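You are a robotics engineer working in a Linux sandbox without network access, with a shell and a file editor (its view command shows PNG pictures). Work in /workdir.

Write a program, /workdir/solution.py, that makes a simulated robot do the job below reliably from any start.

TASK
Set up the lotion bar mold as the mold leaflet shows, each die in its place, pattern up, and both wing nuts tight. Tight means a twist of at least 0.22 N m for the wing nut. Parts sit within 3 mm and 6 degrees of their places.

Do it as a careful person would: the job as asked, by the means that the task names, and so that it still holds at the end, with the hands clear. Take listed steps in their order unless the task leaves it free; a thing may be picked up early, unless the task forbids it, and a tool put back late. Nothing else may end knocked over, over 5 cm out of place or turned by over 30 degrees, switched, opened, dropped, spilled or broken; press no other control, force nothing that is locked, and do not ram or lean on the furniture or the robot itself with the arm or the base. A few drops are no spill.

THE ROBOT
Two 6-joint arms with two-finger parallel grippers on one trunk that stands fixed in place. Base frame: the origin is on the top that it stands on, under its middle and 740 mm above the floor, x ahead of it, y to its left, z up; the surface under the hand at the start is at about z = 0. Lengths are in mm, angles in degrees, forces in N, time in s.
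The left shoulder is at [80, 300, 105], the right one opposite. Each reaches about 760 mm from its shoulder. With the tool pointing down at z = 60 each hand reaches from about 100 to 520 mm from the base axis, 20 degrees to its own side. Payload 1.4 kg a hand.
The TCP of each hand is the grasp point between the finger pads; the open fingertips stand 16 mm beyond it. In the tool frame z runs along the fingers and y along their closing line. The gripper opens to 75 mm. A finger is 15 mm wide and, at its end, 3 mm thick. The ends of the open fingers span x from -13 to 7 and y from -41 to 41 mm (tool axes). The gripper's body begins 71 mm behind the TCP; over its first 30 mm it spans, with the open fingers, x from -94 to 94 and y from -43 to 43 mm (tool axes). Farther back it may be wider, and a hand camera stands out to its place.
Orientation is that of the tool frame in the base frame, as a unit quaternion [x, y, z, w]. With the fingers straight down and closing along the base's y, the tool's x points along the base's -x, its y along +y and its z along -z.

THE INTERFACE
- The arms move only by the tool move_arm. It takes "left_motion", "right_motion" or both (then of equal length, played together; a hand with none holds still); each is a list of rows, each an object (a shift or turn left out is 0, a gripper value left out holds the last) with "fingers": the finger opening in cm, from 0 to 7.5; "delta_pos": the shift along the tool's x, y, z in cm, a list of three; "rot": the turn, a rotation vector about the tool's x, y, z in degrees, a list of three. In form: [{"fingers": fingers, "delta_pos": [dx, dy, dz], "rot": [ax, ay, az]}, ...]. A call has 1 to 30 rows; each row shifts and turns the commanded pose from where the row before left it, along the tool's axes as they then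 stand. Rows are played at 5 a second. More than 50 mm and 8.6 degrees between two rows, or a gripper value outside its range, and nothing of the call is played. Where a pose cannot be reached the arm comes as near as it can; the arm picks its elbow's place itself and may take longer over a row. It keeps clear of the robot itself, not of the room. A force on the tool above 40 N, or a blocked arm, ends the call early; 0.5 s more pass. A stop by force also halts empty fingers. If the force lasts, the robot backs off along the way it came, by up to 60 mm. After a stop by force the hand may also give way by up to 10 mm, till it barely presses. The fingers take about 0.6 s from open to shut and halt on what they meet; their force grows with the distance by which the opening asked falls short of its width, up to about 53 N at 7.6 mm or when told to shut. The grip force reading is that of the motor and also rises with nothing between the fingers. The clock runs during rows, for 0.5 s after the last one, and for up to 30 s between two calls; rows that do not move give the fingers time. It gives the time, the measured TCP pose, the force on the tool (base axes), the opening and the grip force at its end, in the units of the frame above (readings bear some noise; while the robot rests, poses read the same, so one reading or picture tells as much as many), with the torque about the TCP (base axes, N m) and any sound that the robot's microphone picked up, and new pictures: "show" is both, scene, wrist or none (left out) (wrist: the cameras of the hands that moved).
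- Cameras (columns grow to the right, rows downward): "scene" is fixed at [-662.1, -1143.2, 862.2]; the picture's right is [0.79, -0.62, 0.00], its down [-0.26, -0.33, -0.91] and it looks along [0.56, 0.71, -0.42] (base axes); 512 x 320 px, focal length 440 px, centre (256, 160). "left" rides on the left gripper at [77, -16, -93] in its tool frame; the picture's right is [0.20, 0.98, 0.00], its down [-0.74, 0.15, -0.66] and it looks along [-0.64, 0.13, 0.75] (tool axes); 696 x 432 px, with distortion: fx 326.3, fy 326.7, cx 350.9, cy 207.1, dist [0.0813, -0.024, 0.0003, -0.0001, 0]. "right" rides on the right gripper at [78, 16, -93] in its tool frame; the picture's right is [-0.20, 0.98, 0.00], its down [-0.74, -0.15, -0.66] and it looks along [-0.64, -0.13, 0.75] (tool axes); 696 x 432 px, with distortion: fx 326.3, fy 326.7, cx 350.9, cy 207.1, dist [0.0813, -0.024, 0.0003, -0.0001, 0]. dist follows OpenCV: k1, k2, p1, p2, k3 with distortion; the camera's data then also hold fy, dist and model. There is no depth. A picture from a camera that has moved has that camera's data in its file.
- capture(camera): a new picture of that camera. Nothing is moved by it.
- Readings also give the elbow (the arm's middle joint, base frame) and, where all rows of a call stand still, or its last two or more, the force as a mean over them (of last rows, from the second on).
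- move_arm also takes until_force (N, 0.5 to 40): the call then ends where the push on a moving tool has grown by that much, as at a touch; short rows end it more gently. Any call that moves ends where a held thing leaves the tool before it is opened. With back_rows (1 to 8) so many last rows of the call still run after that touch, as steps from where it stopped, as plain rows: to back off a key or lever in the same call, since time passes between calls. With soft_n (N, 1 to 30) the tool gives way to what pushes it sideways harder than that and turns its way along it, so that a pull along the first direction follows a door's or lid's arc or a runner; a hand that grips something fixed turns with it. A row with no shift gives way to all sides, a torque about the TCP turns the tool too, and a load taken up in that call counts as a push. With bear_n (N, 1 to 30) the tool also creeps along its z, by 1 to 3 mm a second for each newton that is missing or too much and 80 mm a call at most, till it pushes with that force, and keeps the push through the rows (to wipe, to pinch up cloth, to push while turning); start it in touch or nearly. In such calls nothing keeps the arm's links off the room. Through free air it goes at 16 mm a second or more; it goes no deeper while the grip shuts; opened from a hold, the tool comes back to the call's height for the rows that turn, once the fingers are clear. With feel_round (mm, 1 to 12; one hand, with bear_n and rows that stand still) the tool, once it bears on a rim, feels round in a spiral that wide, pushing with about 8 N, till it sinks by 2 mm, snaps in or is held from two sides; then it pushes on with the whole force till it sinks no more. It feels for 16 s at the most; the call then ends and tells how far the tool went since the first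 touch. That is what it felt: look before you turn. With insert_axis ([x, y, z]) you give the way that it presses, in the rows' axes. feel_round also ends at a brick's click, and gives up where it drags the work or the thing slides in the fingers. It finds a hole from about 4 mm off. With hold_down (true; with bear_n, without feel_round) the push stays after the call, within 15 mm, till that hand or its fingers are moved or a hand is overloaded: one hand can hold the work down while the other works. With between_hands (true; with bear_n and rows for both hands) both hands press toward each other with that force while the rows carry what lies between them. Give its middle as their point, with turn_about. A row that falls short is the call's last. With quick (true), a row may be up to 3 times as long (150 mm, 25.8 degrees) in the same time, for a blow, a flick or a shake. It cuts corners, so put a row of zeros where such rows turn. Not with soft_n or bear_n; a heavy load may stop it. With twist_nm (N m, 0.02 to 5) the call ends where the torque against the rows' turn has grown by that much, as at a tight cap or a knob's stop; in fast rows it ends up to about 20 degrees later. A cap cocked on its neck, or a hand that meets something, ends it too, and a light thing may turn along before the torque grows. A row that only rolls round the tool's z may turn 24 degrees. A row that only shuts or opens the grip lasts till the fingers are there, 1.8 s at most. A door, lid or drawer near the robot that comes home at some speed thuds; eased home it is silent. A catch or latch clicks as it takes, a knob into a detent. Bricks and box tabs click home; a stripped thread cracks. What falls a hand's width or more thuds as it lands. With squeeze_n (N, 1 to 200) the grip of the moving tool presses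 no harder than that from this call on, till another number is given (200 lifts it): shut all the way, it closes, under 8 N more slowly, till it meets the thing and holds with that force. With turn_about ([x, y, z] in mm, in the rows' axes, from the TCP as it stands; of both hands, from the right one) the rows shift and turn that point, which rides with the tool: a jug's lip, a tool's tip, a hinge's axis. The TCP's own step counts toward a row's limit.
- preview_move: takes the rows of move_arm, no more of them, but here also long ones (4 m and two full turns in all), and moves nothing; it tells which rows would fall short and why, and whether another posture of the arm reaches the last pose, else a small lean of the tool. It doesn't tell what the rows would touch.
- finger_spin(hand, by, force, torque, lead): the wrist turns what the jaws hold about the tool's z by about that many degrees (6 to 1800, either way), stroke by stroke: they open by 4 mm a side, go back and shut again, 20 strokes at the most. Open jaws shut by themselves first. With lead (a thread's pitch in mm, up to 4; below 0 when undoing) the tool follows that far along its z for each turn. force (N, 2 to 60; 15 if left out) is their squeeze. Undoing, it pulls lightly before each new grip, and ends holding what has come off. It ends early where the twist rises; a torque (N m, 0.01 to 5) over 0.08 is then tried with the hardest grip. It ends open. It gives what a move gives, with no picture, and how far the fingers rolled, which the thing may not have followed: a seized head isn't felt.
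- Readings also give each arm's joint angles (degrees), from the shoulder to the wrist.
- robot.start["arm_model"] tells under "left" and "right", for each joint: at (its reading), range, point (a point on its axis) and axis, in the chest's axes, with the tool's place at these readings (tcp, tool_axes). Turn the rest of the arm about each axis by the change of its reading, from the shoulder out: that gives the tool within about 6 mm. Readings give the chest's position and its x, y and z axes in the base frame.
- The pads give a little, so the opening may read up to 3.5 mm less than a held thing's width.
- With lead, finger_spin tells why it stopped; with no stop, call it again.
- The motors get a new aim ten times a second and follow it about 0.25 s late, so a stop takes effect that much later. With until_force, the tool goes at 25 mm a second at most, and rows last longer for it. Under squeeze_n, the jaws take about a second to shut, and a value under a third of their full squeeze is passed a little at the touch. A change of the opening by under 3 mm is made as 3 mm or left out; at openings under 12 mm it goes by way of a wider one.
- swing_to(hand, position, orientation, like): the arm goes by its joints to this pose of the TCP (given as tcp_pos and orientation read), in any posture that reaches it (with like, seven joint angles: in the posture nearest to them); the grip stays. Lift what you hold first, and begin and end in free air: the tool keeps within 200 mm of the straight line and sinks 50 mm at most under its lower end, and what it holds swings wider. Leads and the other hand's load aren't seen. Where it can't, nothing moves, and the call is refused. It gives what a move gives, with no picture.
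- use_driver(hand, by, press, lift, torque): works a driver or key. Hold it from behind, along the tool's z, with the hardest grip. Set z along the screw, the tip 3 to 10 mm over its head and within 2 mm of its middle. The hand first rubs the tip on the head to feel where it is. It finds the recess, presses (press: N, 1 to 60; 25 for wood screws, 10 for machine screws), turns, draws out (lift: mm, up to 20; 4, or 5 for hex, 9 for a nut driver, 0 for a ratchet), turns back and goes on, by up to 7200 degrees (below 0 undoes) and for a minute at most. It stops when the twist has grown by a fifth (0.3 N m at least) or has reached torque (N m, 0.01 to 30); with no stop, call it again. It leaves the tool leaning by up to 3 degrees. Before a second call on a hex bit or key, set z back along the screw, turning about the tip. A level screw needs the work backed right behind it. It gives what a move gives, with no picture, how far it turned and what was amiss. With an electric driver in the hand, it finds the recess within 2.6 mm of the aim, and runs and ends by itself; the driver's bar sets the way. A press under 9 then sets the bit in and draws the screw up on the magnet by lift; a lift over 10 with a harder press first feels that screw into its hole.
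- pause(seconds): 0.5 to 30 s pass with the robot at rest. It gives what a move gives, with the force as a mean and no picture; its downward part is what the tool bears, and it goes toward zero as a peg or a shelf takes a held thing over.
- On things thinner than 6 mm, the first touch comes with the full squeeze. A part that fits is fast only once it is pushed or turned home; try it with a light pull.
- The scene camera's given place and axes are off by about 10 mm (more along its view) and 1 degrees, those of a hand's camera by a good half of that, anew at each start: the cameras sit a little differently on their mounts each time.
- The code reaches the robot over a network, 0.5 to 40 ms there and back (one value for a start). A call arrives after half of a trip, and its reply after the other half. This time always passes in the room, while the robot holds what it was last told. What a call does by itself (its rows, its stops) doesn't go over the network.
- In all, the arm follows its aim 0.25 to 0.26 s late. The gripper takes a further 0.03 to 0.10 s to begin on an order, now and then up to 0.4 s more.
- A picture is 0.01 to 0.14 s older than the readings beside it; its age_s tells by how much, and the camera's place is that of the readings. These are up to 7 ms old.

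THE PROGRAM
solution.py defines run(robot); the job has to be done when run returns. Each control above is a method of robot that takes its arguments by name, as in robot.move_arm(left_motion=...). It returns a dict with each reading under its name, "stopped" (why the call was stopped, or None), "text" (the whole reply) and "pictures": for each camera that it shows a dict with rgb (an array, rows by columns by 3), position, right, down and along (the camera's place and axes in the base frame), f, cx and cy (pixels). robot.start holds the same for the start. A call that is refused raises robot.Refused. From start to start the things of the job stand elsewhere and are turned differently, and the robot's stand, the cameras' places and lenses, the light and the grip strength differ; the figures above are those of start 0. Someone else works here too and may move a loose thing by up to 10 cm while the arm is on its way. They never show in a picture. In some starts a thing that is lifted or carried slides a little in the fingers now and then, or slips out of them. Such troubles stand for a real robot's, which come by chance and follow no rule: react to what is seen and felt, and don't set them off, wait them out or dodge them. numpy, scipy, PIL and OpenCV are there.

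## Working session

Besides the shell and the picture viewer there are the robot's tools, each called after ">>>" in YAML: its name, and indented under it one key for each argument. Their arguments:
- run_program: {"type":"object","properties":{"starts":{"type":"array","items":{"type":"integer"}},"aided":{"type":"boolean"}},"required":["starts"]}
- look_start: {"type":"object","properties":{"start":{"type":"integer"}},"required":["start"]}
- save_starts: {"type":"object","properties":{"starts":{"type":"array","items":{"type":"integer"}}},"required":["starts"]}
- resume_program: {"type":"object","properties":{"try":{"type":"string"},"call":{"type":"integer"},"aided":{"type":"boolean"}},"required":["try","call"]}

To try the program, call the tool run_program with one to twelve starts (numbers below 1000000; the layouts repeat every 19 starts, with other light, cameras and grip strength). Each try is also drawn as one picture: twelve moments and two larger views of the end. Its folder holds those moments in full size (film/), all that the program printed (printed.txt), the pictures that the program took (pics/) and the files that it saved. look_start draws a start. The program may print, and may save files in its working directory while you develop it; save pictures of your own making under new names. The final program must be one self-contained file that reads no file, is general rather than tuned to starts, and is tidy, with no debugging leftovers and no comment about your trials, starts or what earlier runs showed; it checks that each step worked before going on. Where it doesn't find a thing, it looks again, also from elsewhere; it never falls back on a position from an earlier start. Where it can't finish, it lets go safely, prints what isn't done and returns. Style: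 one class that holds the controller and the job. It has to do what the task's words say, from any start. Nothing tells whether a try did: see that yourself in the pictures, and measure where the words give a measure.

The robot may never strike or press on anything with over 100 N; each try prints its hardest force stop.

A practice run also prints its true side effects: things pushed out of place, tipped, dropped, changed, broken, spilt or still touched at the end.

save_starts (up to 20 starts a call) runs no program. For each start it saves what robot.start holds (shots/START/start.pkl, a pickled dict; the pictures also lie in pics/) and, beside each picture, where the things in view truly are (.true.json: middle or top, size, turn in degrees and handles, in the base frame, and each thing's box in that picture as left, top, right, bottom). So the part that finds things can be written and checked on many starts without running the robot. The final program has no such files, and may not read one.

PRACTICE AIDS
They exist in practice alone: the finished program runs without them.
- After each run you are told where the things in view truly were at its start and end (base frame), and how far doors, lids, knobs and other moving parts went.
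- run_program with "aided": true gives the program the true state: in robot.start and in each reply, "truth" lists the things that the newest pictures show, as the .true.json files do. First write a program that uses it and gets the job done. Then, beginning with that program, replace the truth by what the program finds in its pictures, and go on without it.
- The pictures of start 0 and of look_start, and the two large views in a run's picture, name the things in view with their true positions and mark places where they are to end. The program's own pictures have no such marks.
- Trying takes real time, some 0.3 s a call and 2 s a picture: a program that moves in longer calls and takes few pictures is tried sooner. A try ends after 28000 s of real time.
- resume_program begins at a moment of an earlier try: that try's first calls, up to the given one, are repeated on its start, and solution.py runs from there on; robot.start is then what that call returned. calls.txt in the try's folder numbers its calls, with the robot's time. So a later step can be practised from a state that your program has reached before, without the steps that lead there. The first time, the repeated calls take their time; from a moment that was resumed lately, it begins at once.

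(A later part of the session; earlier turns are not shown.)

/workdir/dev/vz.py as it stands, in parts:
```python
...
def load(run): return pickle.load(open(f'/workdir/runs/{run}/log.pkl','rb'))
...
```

```bash
cd /workdir; cat dev/ba.py dev/t8.py dev/t10.py dev/grid.py; cat dev/e4.py
```

```text
from vz import *
from scipy.optimize import least_squares
GAMMA=[2.2]
def samp(img,u):
    sh=u.shape[:-1]
    u=u.reshape(sh[0],-1,2).astype(np.float32)
    return cv2.remap(img,u[...,0],u[...,1],cv2.INTER_CUBIC,borderMode=cv2.BORDER_REPLICATE).reshape(*sh,-1)
def prep(p):
    if 'im' not in p:
        p['im']=cv2.GaussianBlur((255*(p['rgb']/255.)**GAMMA[0]).astype(np.float32),(0,0),0.7)
    return p
def segs2pts(S,counts=None,step=2.0):
    P=[];D=[];I=[];cs=[]
    for k,s in enumerate(S):
        a,b=np.array(s[0],float),np.array(s[1],float); l=np.linalg.norm(b-a)
        n=counts[k] if counts else max(2,int(l/step)); cs.append(n)
        m=min(0.25,1.0/l)
        t=m+(1-2*m)*(np.arange(n)+.5)/n
        P.append(a+t[:,None]*(b-a)); D.append(np.tile((b-a)/l,(n,1))); I+= [k]*n
    return np.vstack(P),np.vstack(D),np.array(I),cs
def search(p,u,n,r,thr=2.5,chan=None,pol=None):
    s=np.arange(-r-1,r+1.01,.5); t=n@[[0,1],[-1,0]]
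    pr=sum(samp(p['im'],u[:,None]+s[None,:,None]*n[:,None]+k*t[:,None]) for k in(-1.2,0,1.2))/3
    g3=(pr[:,2:]-pr[:,:-2]); s=s[1:-1]
    g=np.linalg.norm(g3,axis=2)/1.73 if chan is None else np.abs(g3@chan)
    gn=g/(GAMMA[0]*(np.maximum(pr[:,1:-1].mean(2),3)/255)**(1-1/GAMMA[0]))
    pk=(g[:,1:-1]>=g[:,:-2])&(g[:,1:-1]>g[:,2:])
    sc=np.where(pk,gn[:,1:-1]**.7*np.exp(-.5*(s[1:-1]/(r*.7))**2),0)
    if pol is not None: sc=sc*((g3.sum(2)[:,1:-1]*pol[:,None])>=0)
    j=sc.argmax(1)+1; i=np.arange(len(u))
    a,b,c=g[i,j-1],g[i,j],g[i,j+1]
    off=s[j]+.5*.5*(a-c)/np.minimum(a-2*b+c,-1e-6)
    b=gn[i,j]
    return off,(sc.max(1)>0)&(b>thr),b,np.sign(g3[i,j].sum(1))
def geom(p,T,P,D):
    X=ap(T,P); u=proj(p,X); t=proj(p,ap(T,P+D*.1))-u
    t/=np.linalg.norm(t,axis=1,keepdims=True)+1e-12
    ok=(X[:,2]>20)&((X[:,:2]**2).sum(1)<1.9*X[:,2]**2)&(u[:,0]>4)&(u[:,0]<691)&(u[:,1]>4)&(u[:,1]<427)
    return u,t@[[0,1],[-1,0]],ok
def hit(c,P,boxes):
    d=c-P; out=np.zeros(len(P),bool)
    for lo,hi in boxes:
        with np.errstate(all='ignore'):
            a=(np.array(lo)-P)/d; b=(np.array(hi)-P)/d
        t0=np.minimum(a,b).max(1); t1=np.maximum(a,b).min(1)
        out|=(t1>np.maximum(t0,0))&(t0<1)
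    return out
def assoc(v,model,par,counts,r):
    S,boxes=model(par,inv(v['T'])[:3,3])
    P,D,I,_=segs2pts(S,counts)
    p=prep(v['p']); u,n,ok=geom(lens(p,par),v['T'],P,D)
    c=inv(v['T'])[:3,3]
    ok&=~hit(c,P,boxes)
    ok&=np.array([s[2] if len(s)>2 else True for s in S])[I]
    ui=np.clip(np.round(u).astype(int),0,[695,431]); ok&=~v['mask'][ui[:,1],ui[:,0]]
    idx=np.where(ok)[0]
    if len(idx)==0: v['a']=(idx,u[idx],n[idx],np.zeros(0),np.zeros(0)); return
    off,good,g,sg=search(p,u[idx],n[idx],r,v.get('thr',2.5))
    idx=idx[good]
    v['a']=(idx,u[idx]+off[good,None]*n[idx],n[idx],np.minimum(g[good]/8,1)**.5,sg[good]); v['I']=I
def resid(v,T,model,par,counts):
    S,_=model(par,inv(T)[:3,3]); P=segs2pts(S,counts)[0]
    idx,m,n,w,sg=v['a']
    return (((proj(lens(v['p'],par),ap(T,P[idx]))-m)*n).sum(1)+par.get('bias',0)*sg)*w
def bundle(views,model,par,free,radii,step=2.0,posefree=True,prior=None):
    counts=segs2pts(model(par,np.array([0,0,200.]))[0],None,step)[3]
    par0=dict(par)
    for r in radii:
        for v in views: assoc(v,model,par,counts,r)
        for it in range(3):
            nf=len(free); N=nf+6*len(views); H=np.zeros((N,N)); b=np.zeros(N); al=[]
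            for k,v in enumerate(views):
                r0=resid(v,v['T'],model,par,counts)
                J=[(resid(v,v['T'],model,{**par,f:par[f]+1e-3},counts)-r0)/1e-3 for f in free]
                J+=[(resid(v,v['T']@expT(np.eye(6)[j]*1e-3),model,par,counts)-r0)/1e-3 for j in range(6)]
                J=np.array(J).T; w=1/(1+(r0/(r*.15))**2)
                ii=list(range(nf))+list(range(nf+6*k,nf+6*k+6))
                H[np.ix_(ii,ii)]+=J.T@(J*w[:,None]); b[ii]+=J.T@(w*r0); al.append(r0); v['rms']=np.median(abs(r0)) if len(r0) else 0
                sg=np.array(v.get('sig',[30,30,30,8,8,8.])); e=logT(inv(v.setdefault('T0',v['T']))@v['T'])
                H[ii[nf:],ii[nf:]]+=1/sg**2; b[ii[nf:]]+=e/sg**2
            for j,f in enumerate(free): H[j,j]+=.01; b[j]+=.01*(par[f]-par0[f])
            dx=-np.linalg.solve(H,b)
            for j,f in enumerate(free): par[f]+=dx[j]
            for k,v in enumerate(views): v['T']=v['T']@expT(dx[nf+6*k:nf+6*k+6])
    if free:
        sd=np.sqrt(np.diag(inv(H)))*.3
        print({f:(round(float(par[f]),2),round(float(sd[j]),2)) for j,f in enumerate(free)},'med',np.median(abs(np.concatenate(al))))
    return counts
def draw(v,model,par,counts,sc=2,crop=None):
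    im=cv2.resize(v['p']['rgb'],None,fx=sc,fy=sc,interpolation=cv2.INTER_CUBIC)
    idx,m,n,w,sg=v['a']; r=resid(v,v['T'],model,par,counts)/np.maximum(w,1e-6)
    P=segs2pts(model(par,inv(v['T'])[:3,3])[0],counts)[0]
    for a,e in zip(proj(lens(v['p'],par),ap(v['T'],P[idx])),r):
        x,y=np.round((a+.5)*sc-.5).astype(int); im[y:y+2,x:x+2]=(0,255,0) if abs(e)<.5 else (255,255,0) if abs(e)<1 else (255,0,0)
    return im
def rect(x0,x1,y0,y1,z): return [((x0,y0,z),(x1,y0,z)),((x1,y0,z),(x1,y1,z)),((x1,y1,z),(x0,y1,z)),((x0,y1,z),(x0,y0,z))]
def fmask(L,h,gap=75):
    ims=[d['pictures'][h]['rgb'].max(2) for d in L if h in d.get('pictures',{}) and abs(d[h+'_finger_gap']-gap)<1]
    m=(np.percentile(ims,85,axis=0)<85).astype(np.uint8)
    m=cv2.morphologyEx(m,cv2.MORPH_CLOSE,np.ones((25,25)))
    m[300:,20:200]=1; m[340:]=1
    return cv2.dilate(m,np.ones((9,9)))>0

def lens(p,q):
    g=lambda k:q.get(k,0)
    return dict(f=p['f']+g('df')+g('da'),fy=p['fy']+g('df'),cx=p['cx']+g('dcx'),cy=p['cy']+g('dcy'),dist=np.array(p['dist'])+[g('k1')/100,g('k2')/100,g('p1')/1000,g('p2')/1000,0])
from ba import *
np.set_printoptions(suppress=True,linewidth=160,precision=2)
D=pickle.load(open('kincal.pkl','rb'))
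def chain(q,h='left'):
    s=-1 if h=='left' else 1
    q=np.radians(q); az=s*q[0]; er=np.array([np.cos(az),np.sin(az),0]); n=np.array([-er[1],er[0],0]); ez=np.array([0,0,1.])
    dr=lambda a:np.sin(a)*er+np.cos(a)*ez
    p0=np.array([60,-300.*s,64]); p1=p0+20*er+41*ez; p2=p1+264*dr(q[1]); p3=p2+252.2*dr(q[1]+q[2]-np.radians(13.76)); t=q[1]+q[2]+q[3]
    p4=p3+74.2*dr(t); a=dr(t-np.pi/2); z=np.sin(q[4])*dr(t)+s*np.cos(q[4])*n
    return np.array([p0,p1,p2,p3,p4,p4]),np.array([s*ez,n,n,n,-s*a,s*z])
def corr(q,dq):
    P,A=chain(q); T=np.eye(4)
    for p,a,d in zip(P,A,dq):
        E=expT(np.r_[0,0,0,a*d]); E[:3,3]=p-E[:3,:3]@p; T=T@E
    return T
def grav(q,tool):
    P,A=chain(q); ms=[(1.4,(P[1]+P[2])/2,2),(1.0,(P[2]+P[3])/2,3),(.8,P[4],4),(.7,ap(tool,np.array([35,0,-100.])),6)]
    return np.array([sum(A[j]@np.cross((c-P[j])/1000,[0,0,-9.81*m]) for m,c,k in ms if j<k) for j in range(6)])
if __name__=='__main__':
  for s,V in D.items():
    V=[v for v in V if v['rms']<.16]
    print('start',s,len(V))
    for mode in('off','off+grav','off+grav+base','off+grav+back'):
        def errs(x):
            E=[]
            for v in V:
                dq=x[:6].copy()
                if 'grav' in mode: dq+=x[16:22]*grav(v['q'],v['tool'])
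                if 'back' in mode: dq+=x[22:28]*np.tanh((v['q']-v['qp'])/.5)
                Tc=corr(v['q'],dq)@v['cam']@expT(x[6:12])
                if 'base' in mode: Tc=expT(np.r_[0,0,0,x[22:24],0])@Tc
                E.append(logT(inv(v['T'])@inv(Tc)@v['T0']@pose(*x[12:16])))
            return np.array(E)
        Ws=[np.linalg.cholesky(inv(inv(v['H'])+np.diag([.4,.4,.4,.1,.1,.1])**2)).T for v in V]
        pr=np.r_[[3]*6,6,6,8,.7,.7,.7,.4,.4,3,.3,[1]*6,[.5]*6]
        f=lambda x:np.r_[np.concatenate([W@e for W,e in zip(Ws,errs(x))]),x/pr]
        r=least_squares(f,np.zeros(28),loss='soft_l1'); x=r.x; E=errs(x)
        print(' ',mode,'cost %.0f'%r.cost,'sd',E.std(0),'\n     dq',x[:6],'cam',x[6:12],'pl',x[12:16],'\n     g',x[16:22],'b',x[22:])
    print(np.array([e for e,v in zip(E,V) if v['tag']=='rep']).std(0))
from ba import *
import ba
np.set_printoptions(suppress=True,linewidth=160,precision=2)
par=dict(dx=7,dy=23,dz=-48,cx=7,cy=7,cz=-10,bx=7,by=2.5,bz=16,ax=7,ay=0,az=16,ex=-5,ey=0,ez=16,fx=-42,fy=2,fz=-30)
def pts(q,gap):
    V=[np.array([q[k+'x'],q[k+'y']+gap/2,q[k+'z']]) for k in 'dcbaef']
    P=[];D=[];O=[]
    for s in(-1,1):
        for k,n in enumerate((16,12,2,6,20)):
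            a,b=V[k]*[1,s,1],V[k+1]*[1,s,1]; t=np.linspace(.1,.9,n) if n>2 else np.array([.4,.6])
            P.append(a+t[:,None]*(b-a)); D.append(np.tile(s*(b-a)/np.linalg.norm(b-a),(n,1)))
    return np.vstack(P),np.vstack(D)
G={}
for s in range(19):
    st=pickle.load(open(f'../shots/{s}/start.pkl','rb'))
    for h in('left','right'): G[s,h]=[st]
for s in(3,4,8,13):
    L=load(f'005_start{s}')
    for h in('left','right'): G[s,h]=[L[0],L[1],L[2],L[5]]
C={};C0={}
for (s,h),ds in G.items():
    d=ds[0]; p=prep(d['pictures'][h]); T=inv(camT(p))@toolT(d,h); C0[s,h]=T
    lg=np.log(cv2.GaussianBlur(p['rgb'].max(2).astype(np.float32),(0,0),1)+10)
    P,D=pts(par,75); u,n,_=geom(p,T,P,D)
    g=np.array([(x,y,z) for x in range(-14,15) for y in range(-14,15) for z in range(-24,25,2)],float)
    U=proj(p,ap(T,P[::2])[None]+g[:,None]); n=n[::2]
    def at(U): U=np.clip(U,0,[695,431]).round().astype(int); return lg[U[...,1],U[...,0]]
    sc=np.clip(at(U-3*n)-at(U+3*n),-.4,.4).mean(1); j=np.abs(sc).argmax()
    C[s,h]=expT(np.r_[g[j],0,0,0])@T; sign=np.sign(sc[j])
print('sign',sign)
keys=list(par); p0=dict(par)
for r in(8,6,4,3,3,2,2):
    A={}
    for k,ds in G.items():
        A[k]=[]
        for d in ds:
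            p=prep(d['pictures'][k[1]]); gap=d[k[1]+'_finger_gap']; P,D=pts(par,gap); u,n,ok=geom(p,C[k],P,D)
            off,good,g,sg=search(p,u,n,r,5,pol=-sign*np.ones(len(u))); good&=ok
            A[k].append((p,gap,good,u+off[:,None]*n,n))
    for it in range(2):
        nf=len(keys); N=nf+6*len(G); H=np.zeros((N,N)); b=np.zeros(N); med={}
        for i,k in enumerate(G):
            f=lambda T,q:np.concatenate([((proj(p,ap(T,pts(q,gap)[0]))-m)*n).sum(1)[good] for p,gap,good,m,n in A[k]])
            r0=f(C[k],par); med[k]=np.median(abs(r0))
            J=np.array([(f(C[k],{**par,a:par[a]+1e-3})-r0)/1e-3 for a in keys]+[(f(expT(np.eye(6)[j]*1e-3)@C[k],par)-r0)/1e-3 for j in range(6)]).T
            w=1/(1+(r0/(.15*r))**2)/.4**2; ii=list(range(nf))+list(range(nf+6*i,nf+6*i+6))
            H[np.ix_(ii,ii)]+=J.T@(J*w[:,None]); b[ii]+=J.T@(w*r0)
            sg=np.array([4,4,7,.5,.5,.5]); H[ii[nf:],ii[nf:]]+=1/sg**2; b[ii[nf:]]+=logT(C[k]@inv(C0[k]))/sg**2
        for j,a in enumerate(keys):
            w=100 if a in('dz','fz','ay','ey') else .1
            H[j,j]+=w; b[j]+=w*(par[a]-p0[a])
        dx=-np.linalg.solve(H,b)
        for j,a in enumerate(keys): par[a]+=dx[j]
        for i,k in enumerate(G): C[k]=expT(dx[nf+6*i:nf+6*i+6])@C[k]
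print({k:round(float(v),2) for k,v in par.items()})
print(np.array(list(med.values())))
E=np.array([logT(C[k]@inv(C0[k])) for k in G]); print(E.mean(0),E.std(0),abs(E).max(0))
for k in G:
    if len(G[k])>1: print(k,logT(C0[k]@inv(C[k])))
pickle.dump((par,C),open('fing.pkl','wb'))
ims=[]
for k in((13,'left'),(13,'right'),(2,'left'),(14,'left')):
    p=G[k][0]['pictures'][k[1]]; im=cv2.resize((255*(p['rgb']/255.)**.55).astype(np.uint8),None,fx=2,fy=2)
    for a in proj(p,ap(C[k],pts(par,75)[0])):
        x,y=np.round((a+.5)*2-.5).astype(int); im[y:y+2,x:x+2]=(255,0,0)
    ims.append(im[200:620,300:1100])
save('/workdir/g.png',np.vstack([np.hstack(ims[:2]),np.hstack(ims[2:])]))
import sys,cv2,numpy as np
# usage: grid.py out cols scale rot files...
out,cols,sc,rot=sys.argv[1],int(sys.argv[2]),float(sys.argv[3]),int(sys.argv[4])
ims=[]
for f in sys.argv[5:]:
    im=cv2.imread(f)
    if rot: im=im[::-1,::-1].copy()
    im=cv2.resize(im,None,fx=sc,fy=sc,interpolation=cv2.INTER_CUBIC if sc>1 else cv2.INTER_AREA)
    cv2.putText(im,f.split('/')[-1],(5,15),0,0.5,(0,255,255),1)
    ims.append(im)
h=max(i.shape[0] for i in ims); w=max(i.shape[1] for i in ims)
ims=[cv2.copyMakeBorder(i,0,h-i.shape[0],0,w-i.shape[1],0) for i in ims]
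while len(ims)%cols: ims.append(ims[0]*0)
cv2.imwrite(out,np.vstack([np.hstack(ims[i:i+cols]) for i in range(0,len(ims),cols)]))
def run(robot):
    e = Ex(robot)
    T = {}
    for t in robot.start['truth']: T.setdefault(t['name'], []).append(t)
    def go(h, p, R, tag='', **k):
        if margin(h, p, R) < 1: print('unreach', tag, p, ik(h, p, R))
        e.go(h, np.array(p, float), R, tag, quiet=True, **k)
    def cap(h, tag):
        e.last = robot.capture(camera=h); e.rec(tag, e.last)
    def pick(h, t, z, dyaw, gap=75):
        p = np.array(t['centre']) * [1, 1, 0]; R = down(t['yaw'] + dyaw)
        go(h, p + [0, 0, 90], R, fingers=gap); go(h, p + [0, 0, z], R, step=15)
        go(h, p + [0, 0, z], R, 'shut', fingers=0, hold=4, show='wrist'); print(t['name'], e.last[h + '_finger_gap'], e.last[h + '_grip_force'])
        go(h, p + [0, 0, 90], R, 'lift', step=15, show='wrist')
        return p, R
    def back(h, p, R, z):
        go(h, p + [0, 0, 90], R); go(h, p + [0, 0, z + 1], R, step=15); go(h, p + [0, 0, z + 1], R, fingers=60, hold=3); go(h, p + [0, 0, 90], R)
    go('left', [340, 70, 235], down(-90, 45))
    go('right', [340, -40, 170], down(0, 20), fingers=20); cap('left', 'side')
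    go('right', [340, -30, 160], down(90, 10), fingers=20); cap('left', 'front')
    go('right', [340, -200, 130], down(0, 0))
    for name, z, dyaw, gap in (('honeycomb die', 24, 180, 70), ('divider', 42, 90, 40), ('wing nut', 24, 180, 50)):
        p, R = pick('right', T[name][0], z, dyaw, gap)
        go('right', [340, -100, 190], down(90, 50))
        go('right', [340, -20, 200], down(90, 105)); cap('left', 'under')
        go('right', [340, -20, 190], down(70, 70)); cap('left', 'under')
        go('right', [340, -60, 170], down(0, 30)); cap('left', 'under')
        back('right', p, R, z)
    go('left', [330, 300, 130], down(0))
    go('right', [340, -150, 225], down(90, 45))
    for name, z in (('grooved side wall', 48), ('clamp frame', 26)):
        p, R = pick('left', T[name][-1], z, 180)
        go('left', [330, 300, 170], down(0, 30))
        go('left', [340, 20, 220], down(-90, 60)); cap('right', 'under')
        go('left', [340, -20, 210], down(-90, 100)); cap('right', 'under')
        go('left', [340, 20, 220], down(-90, 60))
        go('left', [340, 0, 190], down(-10, 30)); cap('right', 'under')
        go('left', [330, 300, 170], down(0, 30))
        back('left', p, R, z)
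    e.save()
```

View /workdir/start0/pics/000_scene.png

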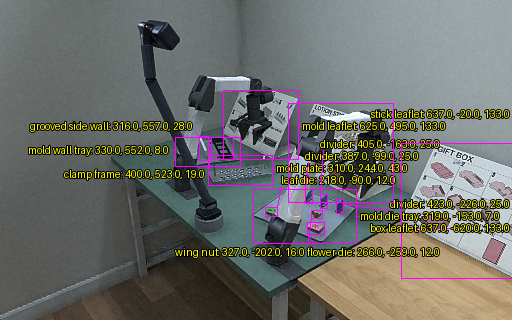

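```bash
cd /workdir; ls runs/004_start3 runs/004_start3/pics | head -100; cat shots/3/pics/*left.true.json | head -c 3000; cat dev/t7.py dev/t11.py
```

```text
runs/004_start3:
calls.txt
film
film.png
log.pkl
pics
printed.txt
solution.py

runs/004_start3/pics:
000_left.json
000_left.png
000_right.json
000_right.png
000_scene.json
000_scene.png
002_left.json
002_left.png
003_left.json
003_left.png
004_left.json
004_left.png
006_left.json
006_left.png
007_left.json
007_left.png
008_left.json
008_left.png
010_left.json
010_left.png
011_left.json
011_left.png
012_left.json
012_left.png
014_left.json
014_left.png
015_left.json
015_left.png
016_left.json
016_left.png
018_left.json
018_left.png
019_left.json
019_left.png
020_left.json
020_left.png
021_left.json
021_left.png
022_left.json
022_left.png
024_left.json
024_left.png
025_left.json
025_left.png
026_left.json
026_left.png
029_left.json
029_left.png
030_left.json
030_left.png
032_left.json
032_left.png
033_left.json
033_left.png
034_left.json
034_left.png
036_left.json
036_left.png
037_left.json
037_left.png
038_left.json
038_left.png
039_left.json
039_left.png
041_left.json
041_left.png
042_right.json
042_right.png
043_right.json
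043_right.png
045_right.json
045_right.png
046_right.json
046_right.png
047_right.json
047_right.png
048_right.json
048_right.png
050_right.json
050_right.png
051_right.json
051_right.png
052_right.json
052_right.png
053_right.json
053_right.png
055_right.json
055_right.png
{"time_s": 0.0, "things": [{"name": "mold plate", "centre": [334.0, 129.0, 43.0], "size": [260.0, 100.0, 85.0], "yaw": 22.0, "tilt": 0, "foot_top_z": [0.0, 85.0], "box": [-25, -28, 237, 156]}, {"name": "honeycomb die", "centre": [219.0, -239.0, 12.0], "size": [48.0, 34.0, 14.0], "yaw": -89.0, "tilt": 0, "foot_top_z": [5.0, 19.0]}, {"name": "flower die", "centre": [221.0, -327.0, 12.0], "size": [48.0, 34.0, 14.0], "yaw": -89.0, "tilt": 0, "foot_top_z": [5.0, 19.0]}, {"name": "leaf die", "centre": [217.0, -151.0, 12.0], "size": [48.0, 34.0, 14.0], "yaw": -89.0, "tilt": 0, "foot_top_z": [5.0, 19.0]}, {"name": "grooved side wall", "centre": [260.0, 481.0, 28.0], "size": [186.0, 11.0, 46.0], "yaw": -108.0, "tilt": 0, "foot_top_z": [5.0, 51.0]}, {"name": "grooved side wall", "centre": [326.0, 459.0, 28.0], "size": [186.0, 11.0, 46.0], "yaw": -108.0, "tilt": 0, "foot_top_z": [5.0, 51.0], "box": [649, -28, 727, 42]}, {"name": "divider", "centre": [377.0, -137.0, 25.0], "size": [6.0, 43.0, 40.0], "yaw": -89.0, "tilt": 0, "foot_top_z": [5.0, 45.0]}, {"name": "divider", "centre": [378.0, -203.0, 25.0], "size": [6.0, 43.0, 40.0], "yaw": -89.0, "tilt": 0, "foot_top_z": [5.0, 45.0]}, {"name": "divider", "centre": [380.0, -269.0, 25.0], "size": [6.0, 43.0, 40.0], "yaw": -89.0, "tilt": 0, "foot_top_z": [5.0, 45.0]}, {"name": "divider", "centre": [381.0, -335.0, 25.0], "size": [6.0, 43.0, 40.0], "yaw": -89.0, "tilt": 0, "foot_top_z": [5.0, 45.0]}, {"name": "clamp frame", "centre": [411.0, 431.0, 19.0], "size": [250.0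, 58.0, 8.0], "yaw": -108.0, "tilt": 0, "foot_top_z": [15.0, 23.0], "box": [357, -27, 700, 211]}, {"name": "wing nut", "centre": [293.0, -187.0, 16.0], "size": [41.0, 18.0, 21.0], "yaw": -89.0, "tilt": 0, "foot_top_z": [5.0, 26.0]}, {"name": "wing nut", "centre": [295.0, -287.0, 16.0], "size": [41.0, 18.0, 21.0], "yaw": -89.0, "tilt": 0, "foot_top_z": [5.0, 26.0]}, {"name": "mold die tray", "centre": [299.0, -237.0, 7.0], "size": [290.0, 270.0, 13.0], "yaw": -89.0, "tilt": 0, "foot_top_z": [0.0, 13.0]}, {"name": "mold wall tray", "centre": [340.0, 454.0, 8.0], "size": [290.0, 270.0, 15.0], "yaw": -108.0, "tilt": 0, "foot_top_z": [0.0, 15.0], "box": [315, -28, 727, 226]}, {"name": "mold leaflet", "centre": [637.0, 330.0, 133.0], "size": [420.0, 193.0, 265.0], "yaw": -90.0, "tilt": 0, "foot_top_z": [0.0, 265.0], "box": [41, 186, 583, 441]}]}from ba import *
def clean(q,c):
    S=rect(-q['ox'],q['ox'],-q['oy'],q['oy'],0)+rect(-85,85,-47,-33,q['lz'])
    for s in(-1,1):
        o=np.array([s*q['sp'],0,0]); d=(c-o)*[1,1,0]; l=np.linalg.norm(d); d/=l; t=np.array([-d[1],d[0],0])
        for k in(-1,1):
            for r,z0,z1 in((q['sr'],6,66),):
                e=o+r*(k*t*np.sqrt(max(0,1-(r/l)**2))+d*r/l); S.append((e+[0,0,z0],e+[0,0,z1],l>25))
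    return S,[]
par=dict(ox=129.3,oy=49.7,lz=.3,sp=110,sr=4,bias=0)
if __name__=='__main__':
  out={}
  for s in(3,4,8,13):
    L=load(f'005_start{s}'); M=fmask(L,'left')
    t=[t for t in L[0]['truth'] if t['name']=='mold plate'][0]; T0=pose(*t['centre'][:2],12,t['yaw'])
    V=[]
    for i,d in enumerate(L):
      if d['tag'] in('plate','rep'):
        p=d['pictures']['left']; T=inv(camT(p))@T0
        im=cv2.GaussianBlur(p['rgb'].astype(np.float32),(0,0),1); ng=np.clip((im[...,0]/im[...,1]-.78)/.2,0,1); lb=np.clip((im[...,2]/im[...,0]-1.3)/.3,0,1)
        P,D,I,_=segs2pts(rect(-130,130,-50,50,0),None,6); O=np.cross(D,[0,0,1]); best=(-1e9,)
        Q=np.array([(x,y,0) for x in range(-80,81,8) for y in(-45,-35)],float)
        G=np.array([(x,y,0) for x in range(-36,37,3) for y in range(-36,37,3)],float)
        def look(img,X,T2):
            X=(X[None]+G[:,None]).reshape(-1,3); u,n,ok=geom(p,T2,X,X*0+1); u=np.clip(u,0,[695,431]).astype(int)
            return img[u[:,1],u[:,0]].reshape(len(G),-1),(ok&~M[u[:,1],u[:,0]]).reshape(len(G),-1)
        for yaw in range(-6,7,2):
            T2=T@pose(0,0,0,yaw); a,ok=look(ng,P-3*O,T2); b,ok2=look(ng,P+4*O,T2); c,ok3=look(lb,Q,T2)
            sc=((a-b-.2)*(ok&ok2)).sum(1)+((c-.2)*ok3).sum(1); j=sc.argmax()
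            if sc[j]>best[0]: best=(sc[j],T2@pose(*G[j]))
        V.append(dict(p=p,T=best[1],mask=M,d=d,i=i,prev=L[i-1]))
    bundle(V,lambda q,c:(clean(q,c)[0][:4],[]),par,[],[12,8,5],4)
    bundle(V,clean,par,[],[5,4,3],3)
    c=bundle([v for v in V if v['rms']<.2],clean,par,['ox','oy','lz','sr','bias'],[3,2])
    print(s,[round(float(v['rms']),2) for v in V])
    out[s]=[]
    for v in V:
        assoc(v,clean,par,c,2); r0=resid(v,v['T'],clean,par,c)
        J=np.array([(resid(v,v['T']@expT(np.eye(6)[j]*1e-3),clean,par,c)-r0)/1e-3 for j in range(6)]).T
        w=1/(1+(r0/.3)**2)
        out[s].append(dict(T=v['T'],H=J.T@(J*w[:,None])/.5**2,rms=v['rms'],tag=v['d']['tag'],tool=toolT(v['d'],'left'),cam=camT(v['p']),q=np.delete(v['d']['left_joint angles'],2),qp=np.delete(v['prev']['left_joint angles'],2),T0=T0,F=v['d']['left_contact_force']))
  pickle.dump(out,open('kincal.pkl','wb'))
from ba import *
from t8 import corr
import t7
np.set_printoptions(suppress=True,linewidth=160,precision=2)
L=load('004_start3'); fp,C=pickle.load(open('fing.pkl','rb'))
V=[v for v in pickle.load(open('kincal.pkl','rb'))[3] if v['rms']<.16]
Cl=inv(C[3,'left'])
def errs(x): return np.array([logT(inv(v['T'])@inv(corr(v['q'],x[:6])@v['tool']@Cl@expT(x[10:16]))@v['T0']@pose(*x[6:10])) for v in V])
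Ws=[np.linalg.cholesky(inv(inv(v['H'])+np.diag([.4,.4,.4,.1,.1,.1])**2)).T for v in V]
r=least_squares(lambda x:np.r_[np.concatenate([W@e for W,e in zip(Ws,errs(x))]),x/np.array([3]*6+[.4,.4,20,.3]+[.5]*3+[.2]*3)],np.zeros(16)); X=r.x; print(X,errs(X).std(0))
def camw(d,h):
    q=np.delete(d[h+'_joint angles'],2)
    return (corr(q,X[:6]) if h=='left' else np.eye(4))@toolT(d,h)@inv(C[3,h])
def bx(l,w,z0,z1,c):
    S=[]
    for s in(-1,1):
        for z,t in((z0,-1),(z1,1)):
            up=(c[2]-z)*t>0
            S.append(((-l,s*w,z),(l,s*w,z),up or c[1]*s>w)); S.append(((s*l,-w,z),(s*l,w,z),up or c[0]*s>l))
        for t in(-1,1): S.append(((s*l,t*w,z0),(s*l,t*w,z1),(c[0]*s>l)!=(c[1]*t>w)))
    return S
def wall(q,c):
    l,w,h=q['l'],q['w'],q['h']; S=[]
    xs=[-l]+[x+s*q['sw'] for x in(-q['s2'],-q['s1'],q['s1'],q['s2']) for s in(-1,1)]+[l]
    S+=[((-l,-w,h),(l,-w,h))]+[((s*l,-w,h),(s*l,w,h)) for s in(-1,1)]
    for i in range(9): y=w-q['sd']*(i%2); S.append(((xs[i],y,h),(xs[i+1],y,h)))
    for x in xs[1:-1]: S.append(((x,w,h),(x,w-q['sd'],h))); S.append(((x,w,8),(x,w,h),c[1]>w+10))
    for s in(-1,1):
        S.append(((-50,s*w,0),(50,s*w,0),c[1]*s>w+8))
        for t in(-1,1): S.append(((s*l,t*w,2),(s*l,t*w,h),(c[0]*s>l)!=(c[1]*t>w)))
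    return S,[]
def frame(q,c):
    S=[(a,b,k and (a[2]==b[2]) and ((a[2]>1)!=(abs(a[1])>1 and a[1]==b[1] and c[1]*np.sign(a[1])>29 or a[0]==b[0] and c[0]*np.sign(a[0])>125))) for a,b,k in bx(q['l'],q['w'],0,q['h'],c)]
    for k in(-1,0,1):
        for z in(0,q['h']):
            for a,b in rect(k*q['p']-q['wl'],k*q['p']+q['wl'],-q['ww'],q['ww'],z):
                m=(np.array(a)+b)/2; n=np.array([k*q['p'],0,z])-m
                S.append((a,b,(n@(c-m)>0)==(z==0)))
    for s in(-1,1):
        A=np.linspace(0,2*np.pi,13); Q=np.c_[s*q['hp']+q['hr']*np.cos(A)/.977,q['hr']*np.sin(A)/.977,A*0+q['h']]
        S+=[(Q[i],Q[i+1]) for i in range(12)]
    return S,[]
def box(q,c): return [(a,b,k and max(a[2],b[2])>q.get('zmin',-1)) for a,b,k in bx(q['l'],q['w'],0,q['h'],c)],[]
def init(v,model,par,rng,st):
    p=prep(v['p']); S,_=model(par,inv(v['T'])[:3,3]); S=[s for s in S if len(s)<3 or s[2]]; P,D,I,_=segs2pts(S,None,4)
    im=cv2.GaussianBlur(p['rgb'].astype(np.float32),(0,0),1.5); gx=cv2.Sobel(im,-1,1,0)/8; gy=cv2.Sobel(im,-1,0,1)/8; best=(-1,)
    for yaw in(-2,0,2):
        T=v['T']@pose(0,0,0,yaw); u,n,ok=geom(p,T,P,D); G=np.array([(x,y) for x in range(-rng,rng+1,st) for y in range(-rng,rng+1,st)])
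        U=np.clip(u[ok][None]+G[:,None],0,[695,431]).astype(int)
        g=np.minimum(np.linalg.norm(gx[U[...,1],U[...,0]]*n[ok,:1]+gy[U[...,1],U[...,0]]*n[ok,1:],axis=2),8)*~v['mask'][U[...,1],U[...,0]]
        if g.size and g.sum(1).max()>best[0]: best=(g.sum(1).max(),T,G[g.sum(1).argmax()])
    if best[0]<150: return False
    v['T']=expT([0,0,0,-np.degrees(best[2][1]/350),np.degrees(best[2][0]/350),0])@best[1]; return True
TR=L[0]['truth']; ims=[]
for name,model,par,tags,h,z,dy,free,rng in(
 ('grooved side wall',wall,dict(l=93,w=5.5,h=46,s1=28.5,s2=85.5,sw=3.5,sd=4.5),('walls','frame'),'left',5,180,['w','h','s1','s2','sw','sd'],16),
 ('clamp frame',frame,dict(l=125,w=29,h=8,p=57,wl=25,ww=17,hp=110,hr=5),('walls','frame'),'left',15,0,['w','h','p','wl','ww','hp','hr'],16),
 (' die',box,dict(l=24,w=17,h=13),('die','nut'),'right',5,0,['w','h'],36),
 ('divider',box,dict(l=3,w=21.5,h=40,zmin=1),('div','nut'),'right',5,0,['l','h'],36)):
    M=fmask(L,h); Vs=[]
    for t in TR:
        if not t['name'].endswith(name): continue
        for d in L:
            if d['tag'] in tags and h in d['pictures']:
                v=dict(p=d['pictures'][h],T=inv(camw(d,h))@pose(*t['centre'][:2],z+(X[8]-3 if h=='left' else 0),t['yaw']+dy),mask=M,sig=[20,20,20,3,3,3])
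                if np.linalg.norm(v['T'][:3,3])<260 and init(v,model,par,rng,2): Vs.append(v)
    c=bundle(Vs,model,par,[],[6,4,3,3]); Vs=[v for v in Vs if v['rms']<.6 and len(v['a'][0])>45]
    c=bundle(Vs,model,par,free,[3,3,2]); Vs=[v for v in Vs if v['rms']<.3]
    print(name,len(Vs),np.array([v['rms'] for v in Vs])); c=bundle(Vs,model,par,free,[2,2])
    Vs.sort(key=lambda v:-len(v['a'][0])); ims.append(draw(Vs[0],model,par,c)[:400])
save('/workdir/g.png',np.vstack(ims))
```

```bash
cd /workdir; python3 - <<'E'
import pickle
L=pickle.load(open('runs/004_start3/log.pkl','rb'))
for i,d in enumerate(L):
    if d.get('pictures'): 
        h=[k for k in d['pictures'] if k!='scene'][0]
        print(i,d['tag'],h,d[h+'_tcp_pos'],d[h+'_finger_gap'],end=' | ')
E
cd runs/004_start3/pics; python3 ../../../dev/grid.py /workdir/g.png 2 1 1 006_left.png 016_left.png 032_left.png 037_left.png 046_right.png 052_right.png
```

```text
0 start right [399.0, -298.2, 130.9] 75.0 | 2 leaf left [498.0, 180.8, 98.1] 75.0 | 3 leaf left [531.7, 351.0, 200.1] 75.0 | 4 via left [380.3, 247.8, 151.1] 75.0 | 5 plate left [354.1, 168.9, 121.9] 75.0 | 6 plate left [372.6, 150.6, 122.5] 75.0 | 7 plate left [377.8, 128.6, 122.7] 75.0 | 8 plate left [372.2, 103.6, 122.8] 75.0 | 9 plate left [350.6, 85.9, 121.2] 75.0 | 10 plate left [325.4, 85.3, 122.7] 75.0 | 11 plate left [304.3, 94.5, 122.3] 75.0 | 12 plate left [334.2, 130.3, 122.3] 75.0 | 13 platelow left [344.0, 108.1, 70.2] 75.0 | 14 platelow left [337.4, 119.5, 46.0] 75.0 | 15 platelow left [320.4, 157.3, 45.4] 75.0 | 16 platelow left [310.9, 185.7, 49.9] 75.0 | 17 via left [338.5, 129.0, 120.3] 75.0 | 18 fingers left [338.1, 129.2, 120.2] 49.9 | 19 fingers left [338.3, 129.3, 120.2] 25.1 | 20 fingers left [338.2, 128.9, 120.7] 6.0 | 21 fingers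 left [338.1, 128.7, 120.3] 0.0 | 23 via left [330.4, 299.7, 129.9] 75.0 | 24 walls left [358.5, 448.3, 120.9] 75.0 | 25 frame left [435.5, 423.6, 88.1] 75.0 | 26 walls left [302.3, 466.9, 85.3] 75.0 | 27 walls left [277.9, 411.2, 79.8] 75.0 | 28 walls left [295.6, 467.6, 80.1] 75.0 | 29 walls left [315.9, 523.6, 79.4] 75.0 | 30 walls left [329.1, 570.9, 78.1] 75.0 | 31 walls left [321.1, 461.6, 86.0] 75.0 | 32 frame left [420.3, 459.2, 74.5] 75.0 | 33 div right [379.9, -235.6, 78.8] 75.0 | 34 div right [388.4, -234.7, 72.7] 75.0 | 35 div right [378.4, -235.1, 75.0] 75.0 | 36 nut right [299.0, -188.4, 58.1] 75.0 | 37 nut right [297.2, -211.8, 44.0] 75.0 | 38 nut right [273.5, -187.4, 44.6] 75.0 | 39 nut right [286.5, -188.0, 49.6] 75.0 | 40 die right [227.2, -150.5, 48.4] 75.0 | 41 die right [227.1, -239.5, 50.2] 75.0 | 42 die right [230.1, -327.0, 48.9] 75.0 | 43 die right [248.6, -237.1, 120.8] 75.0 | 
```

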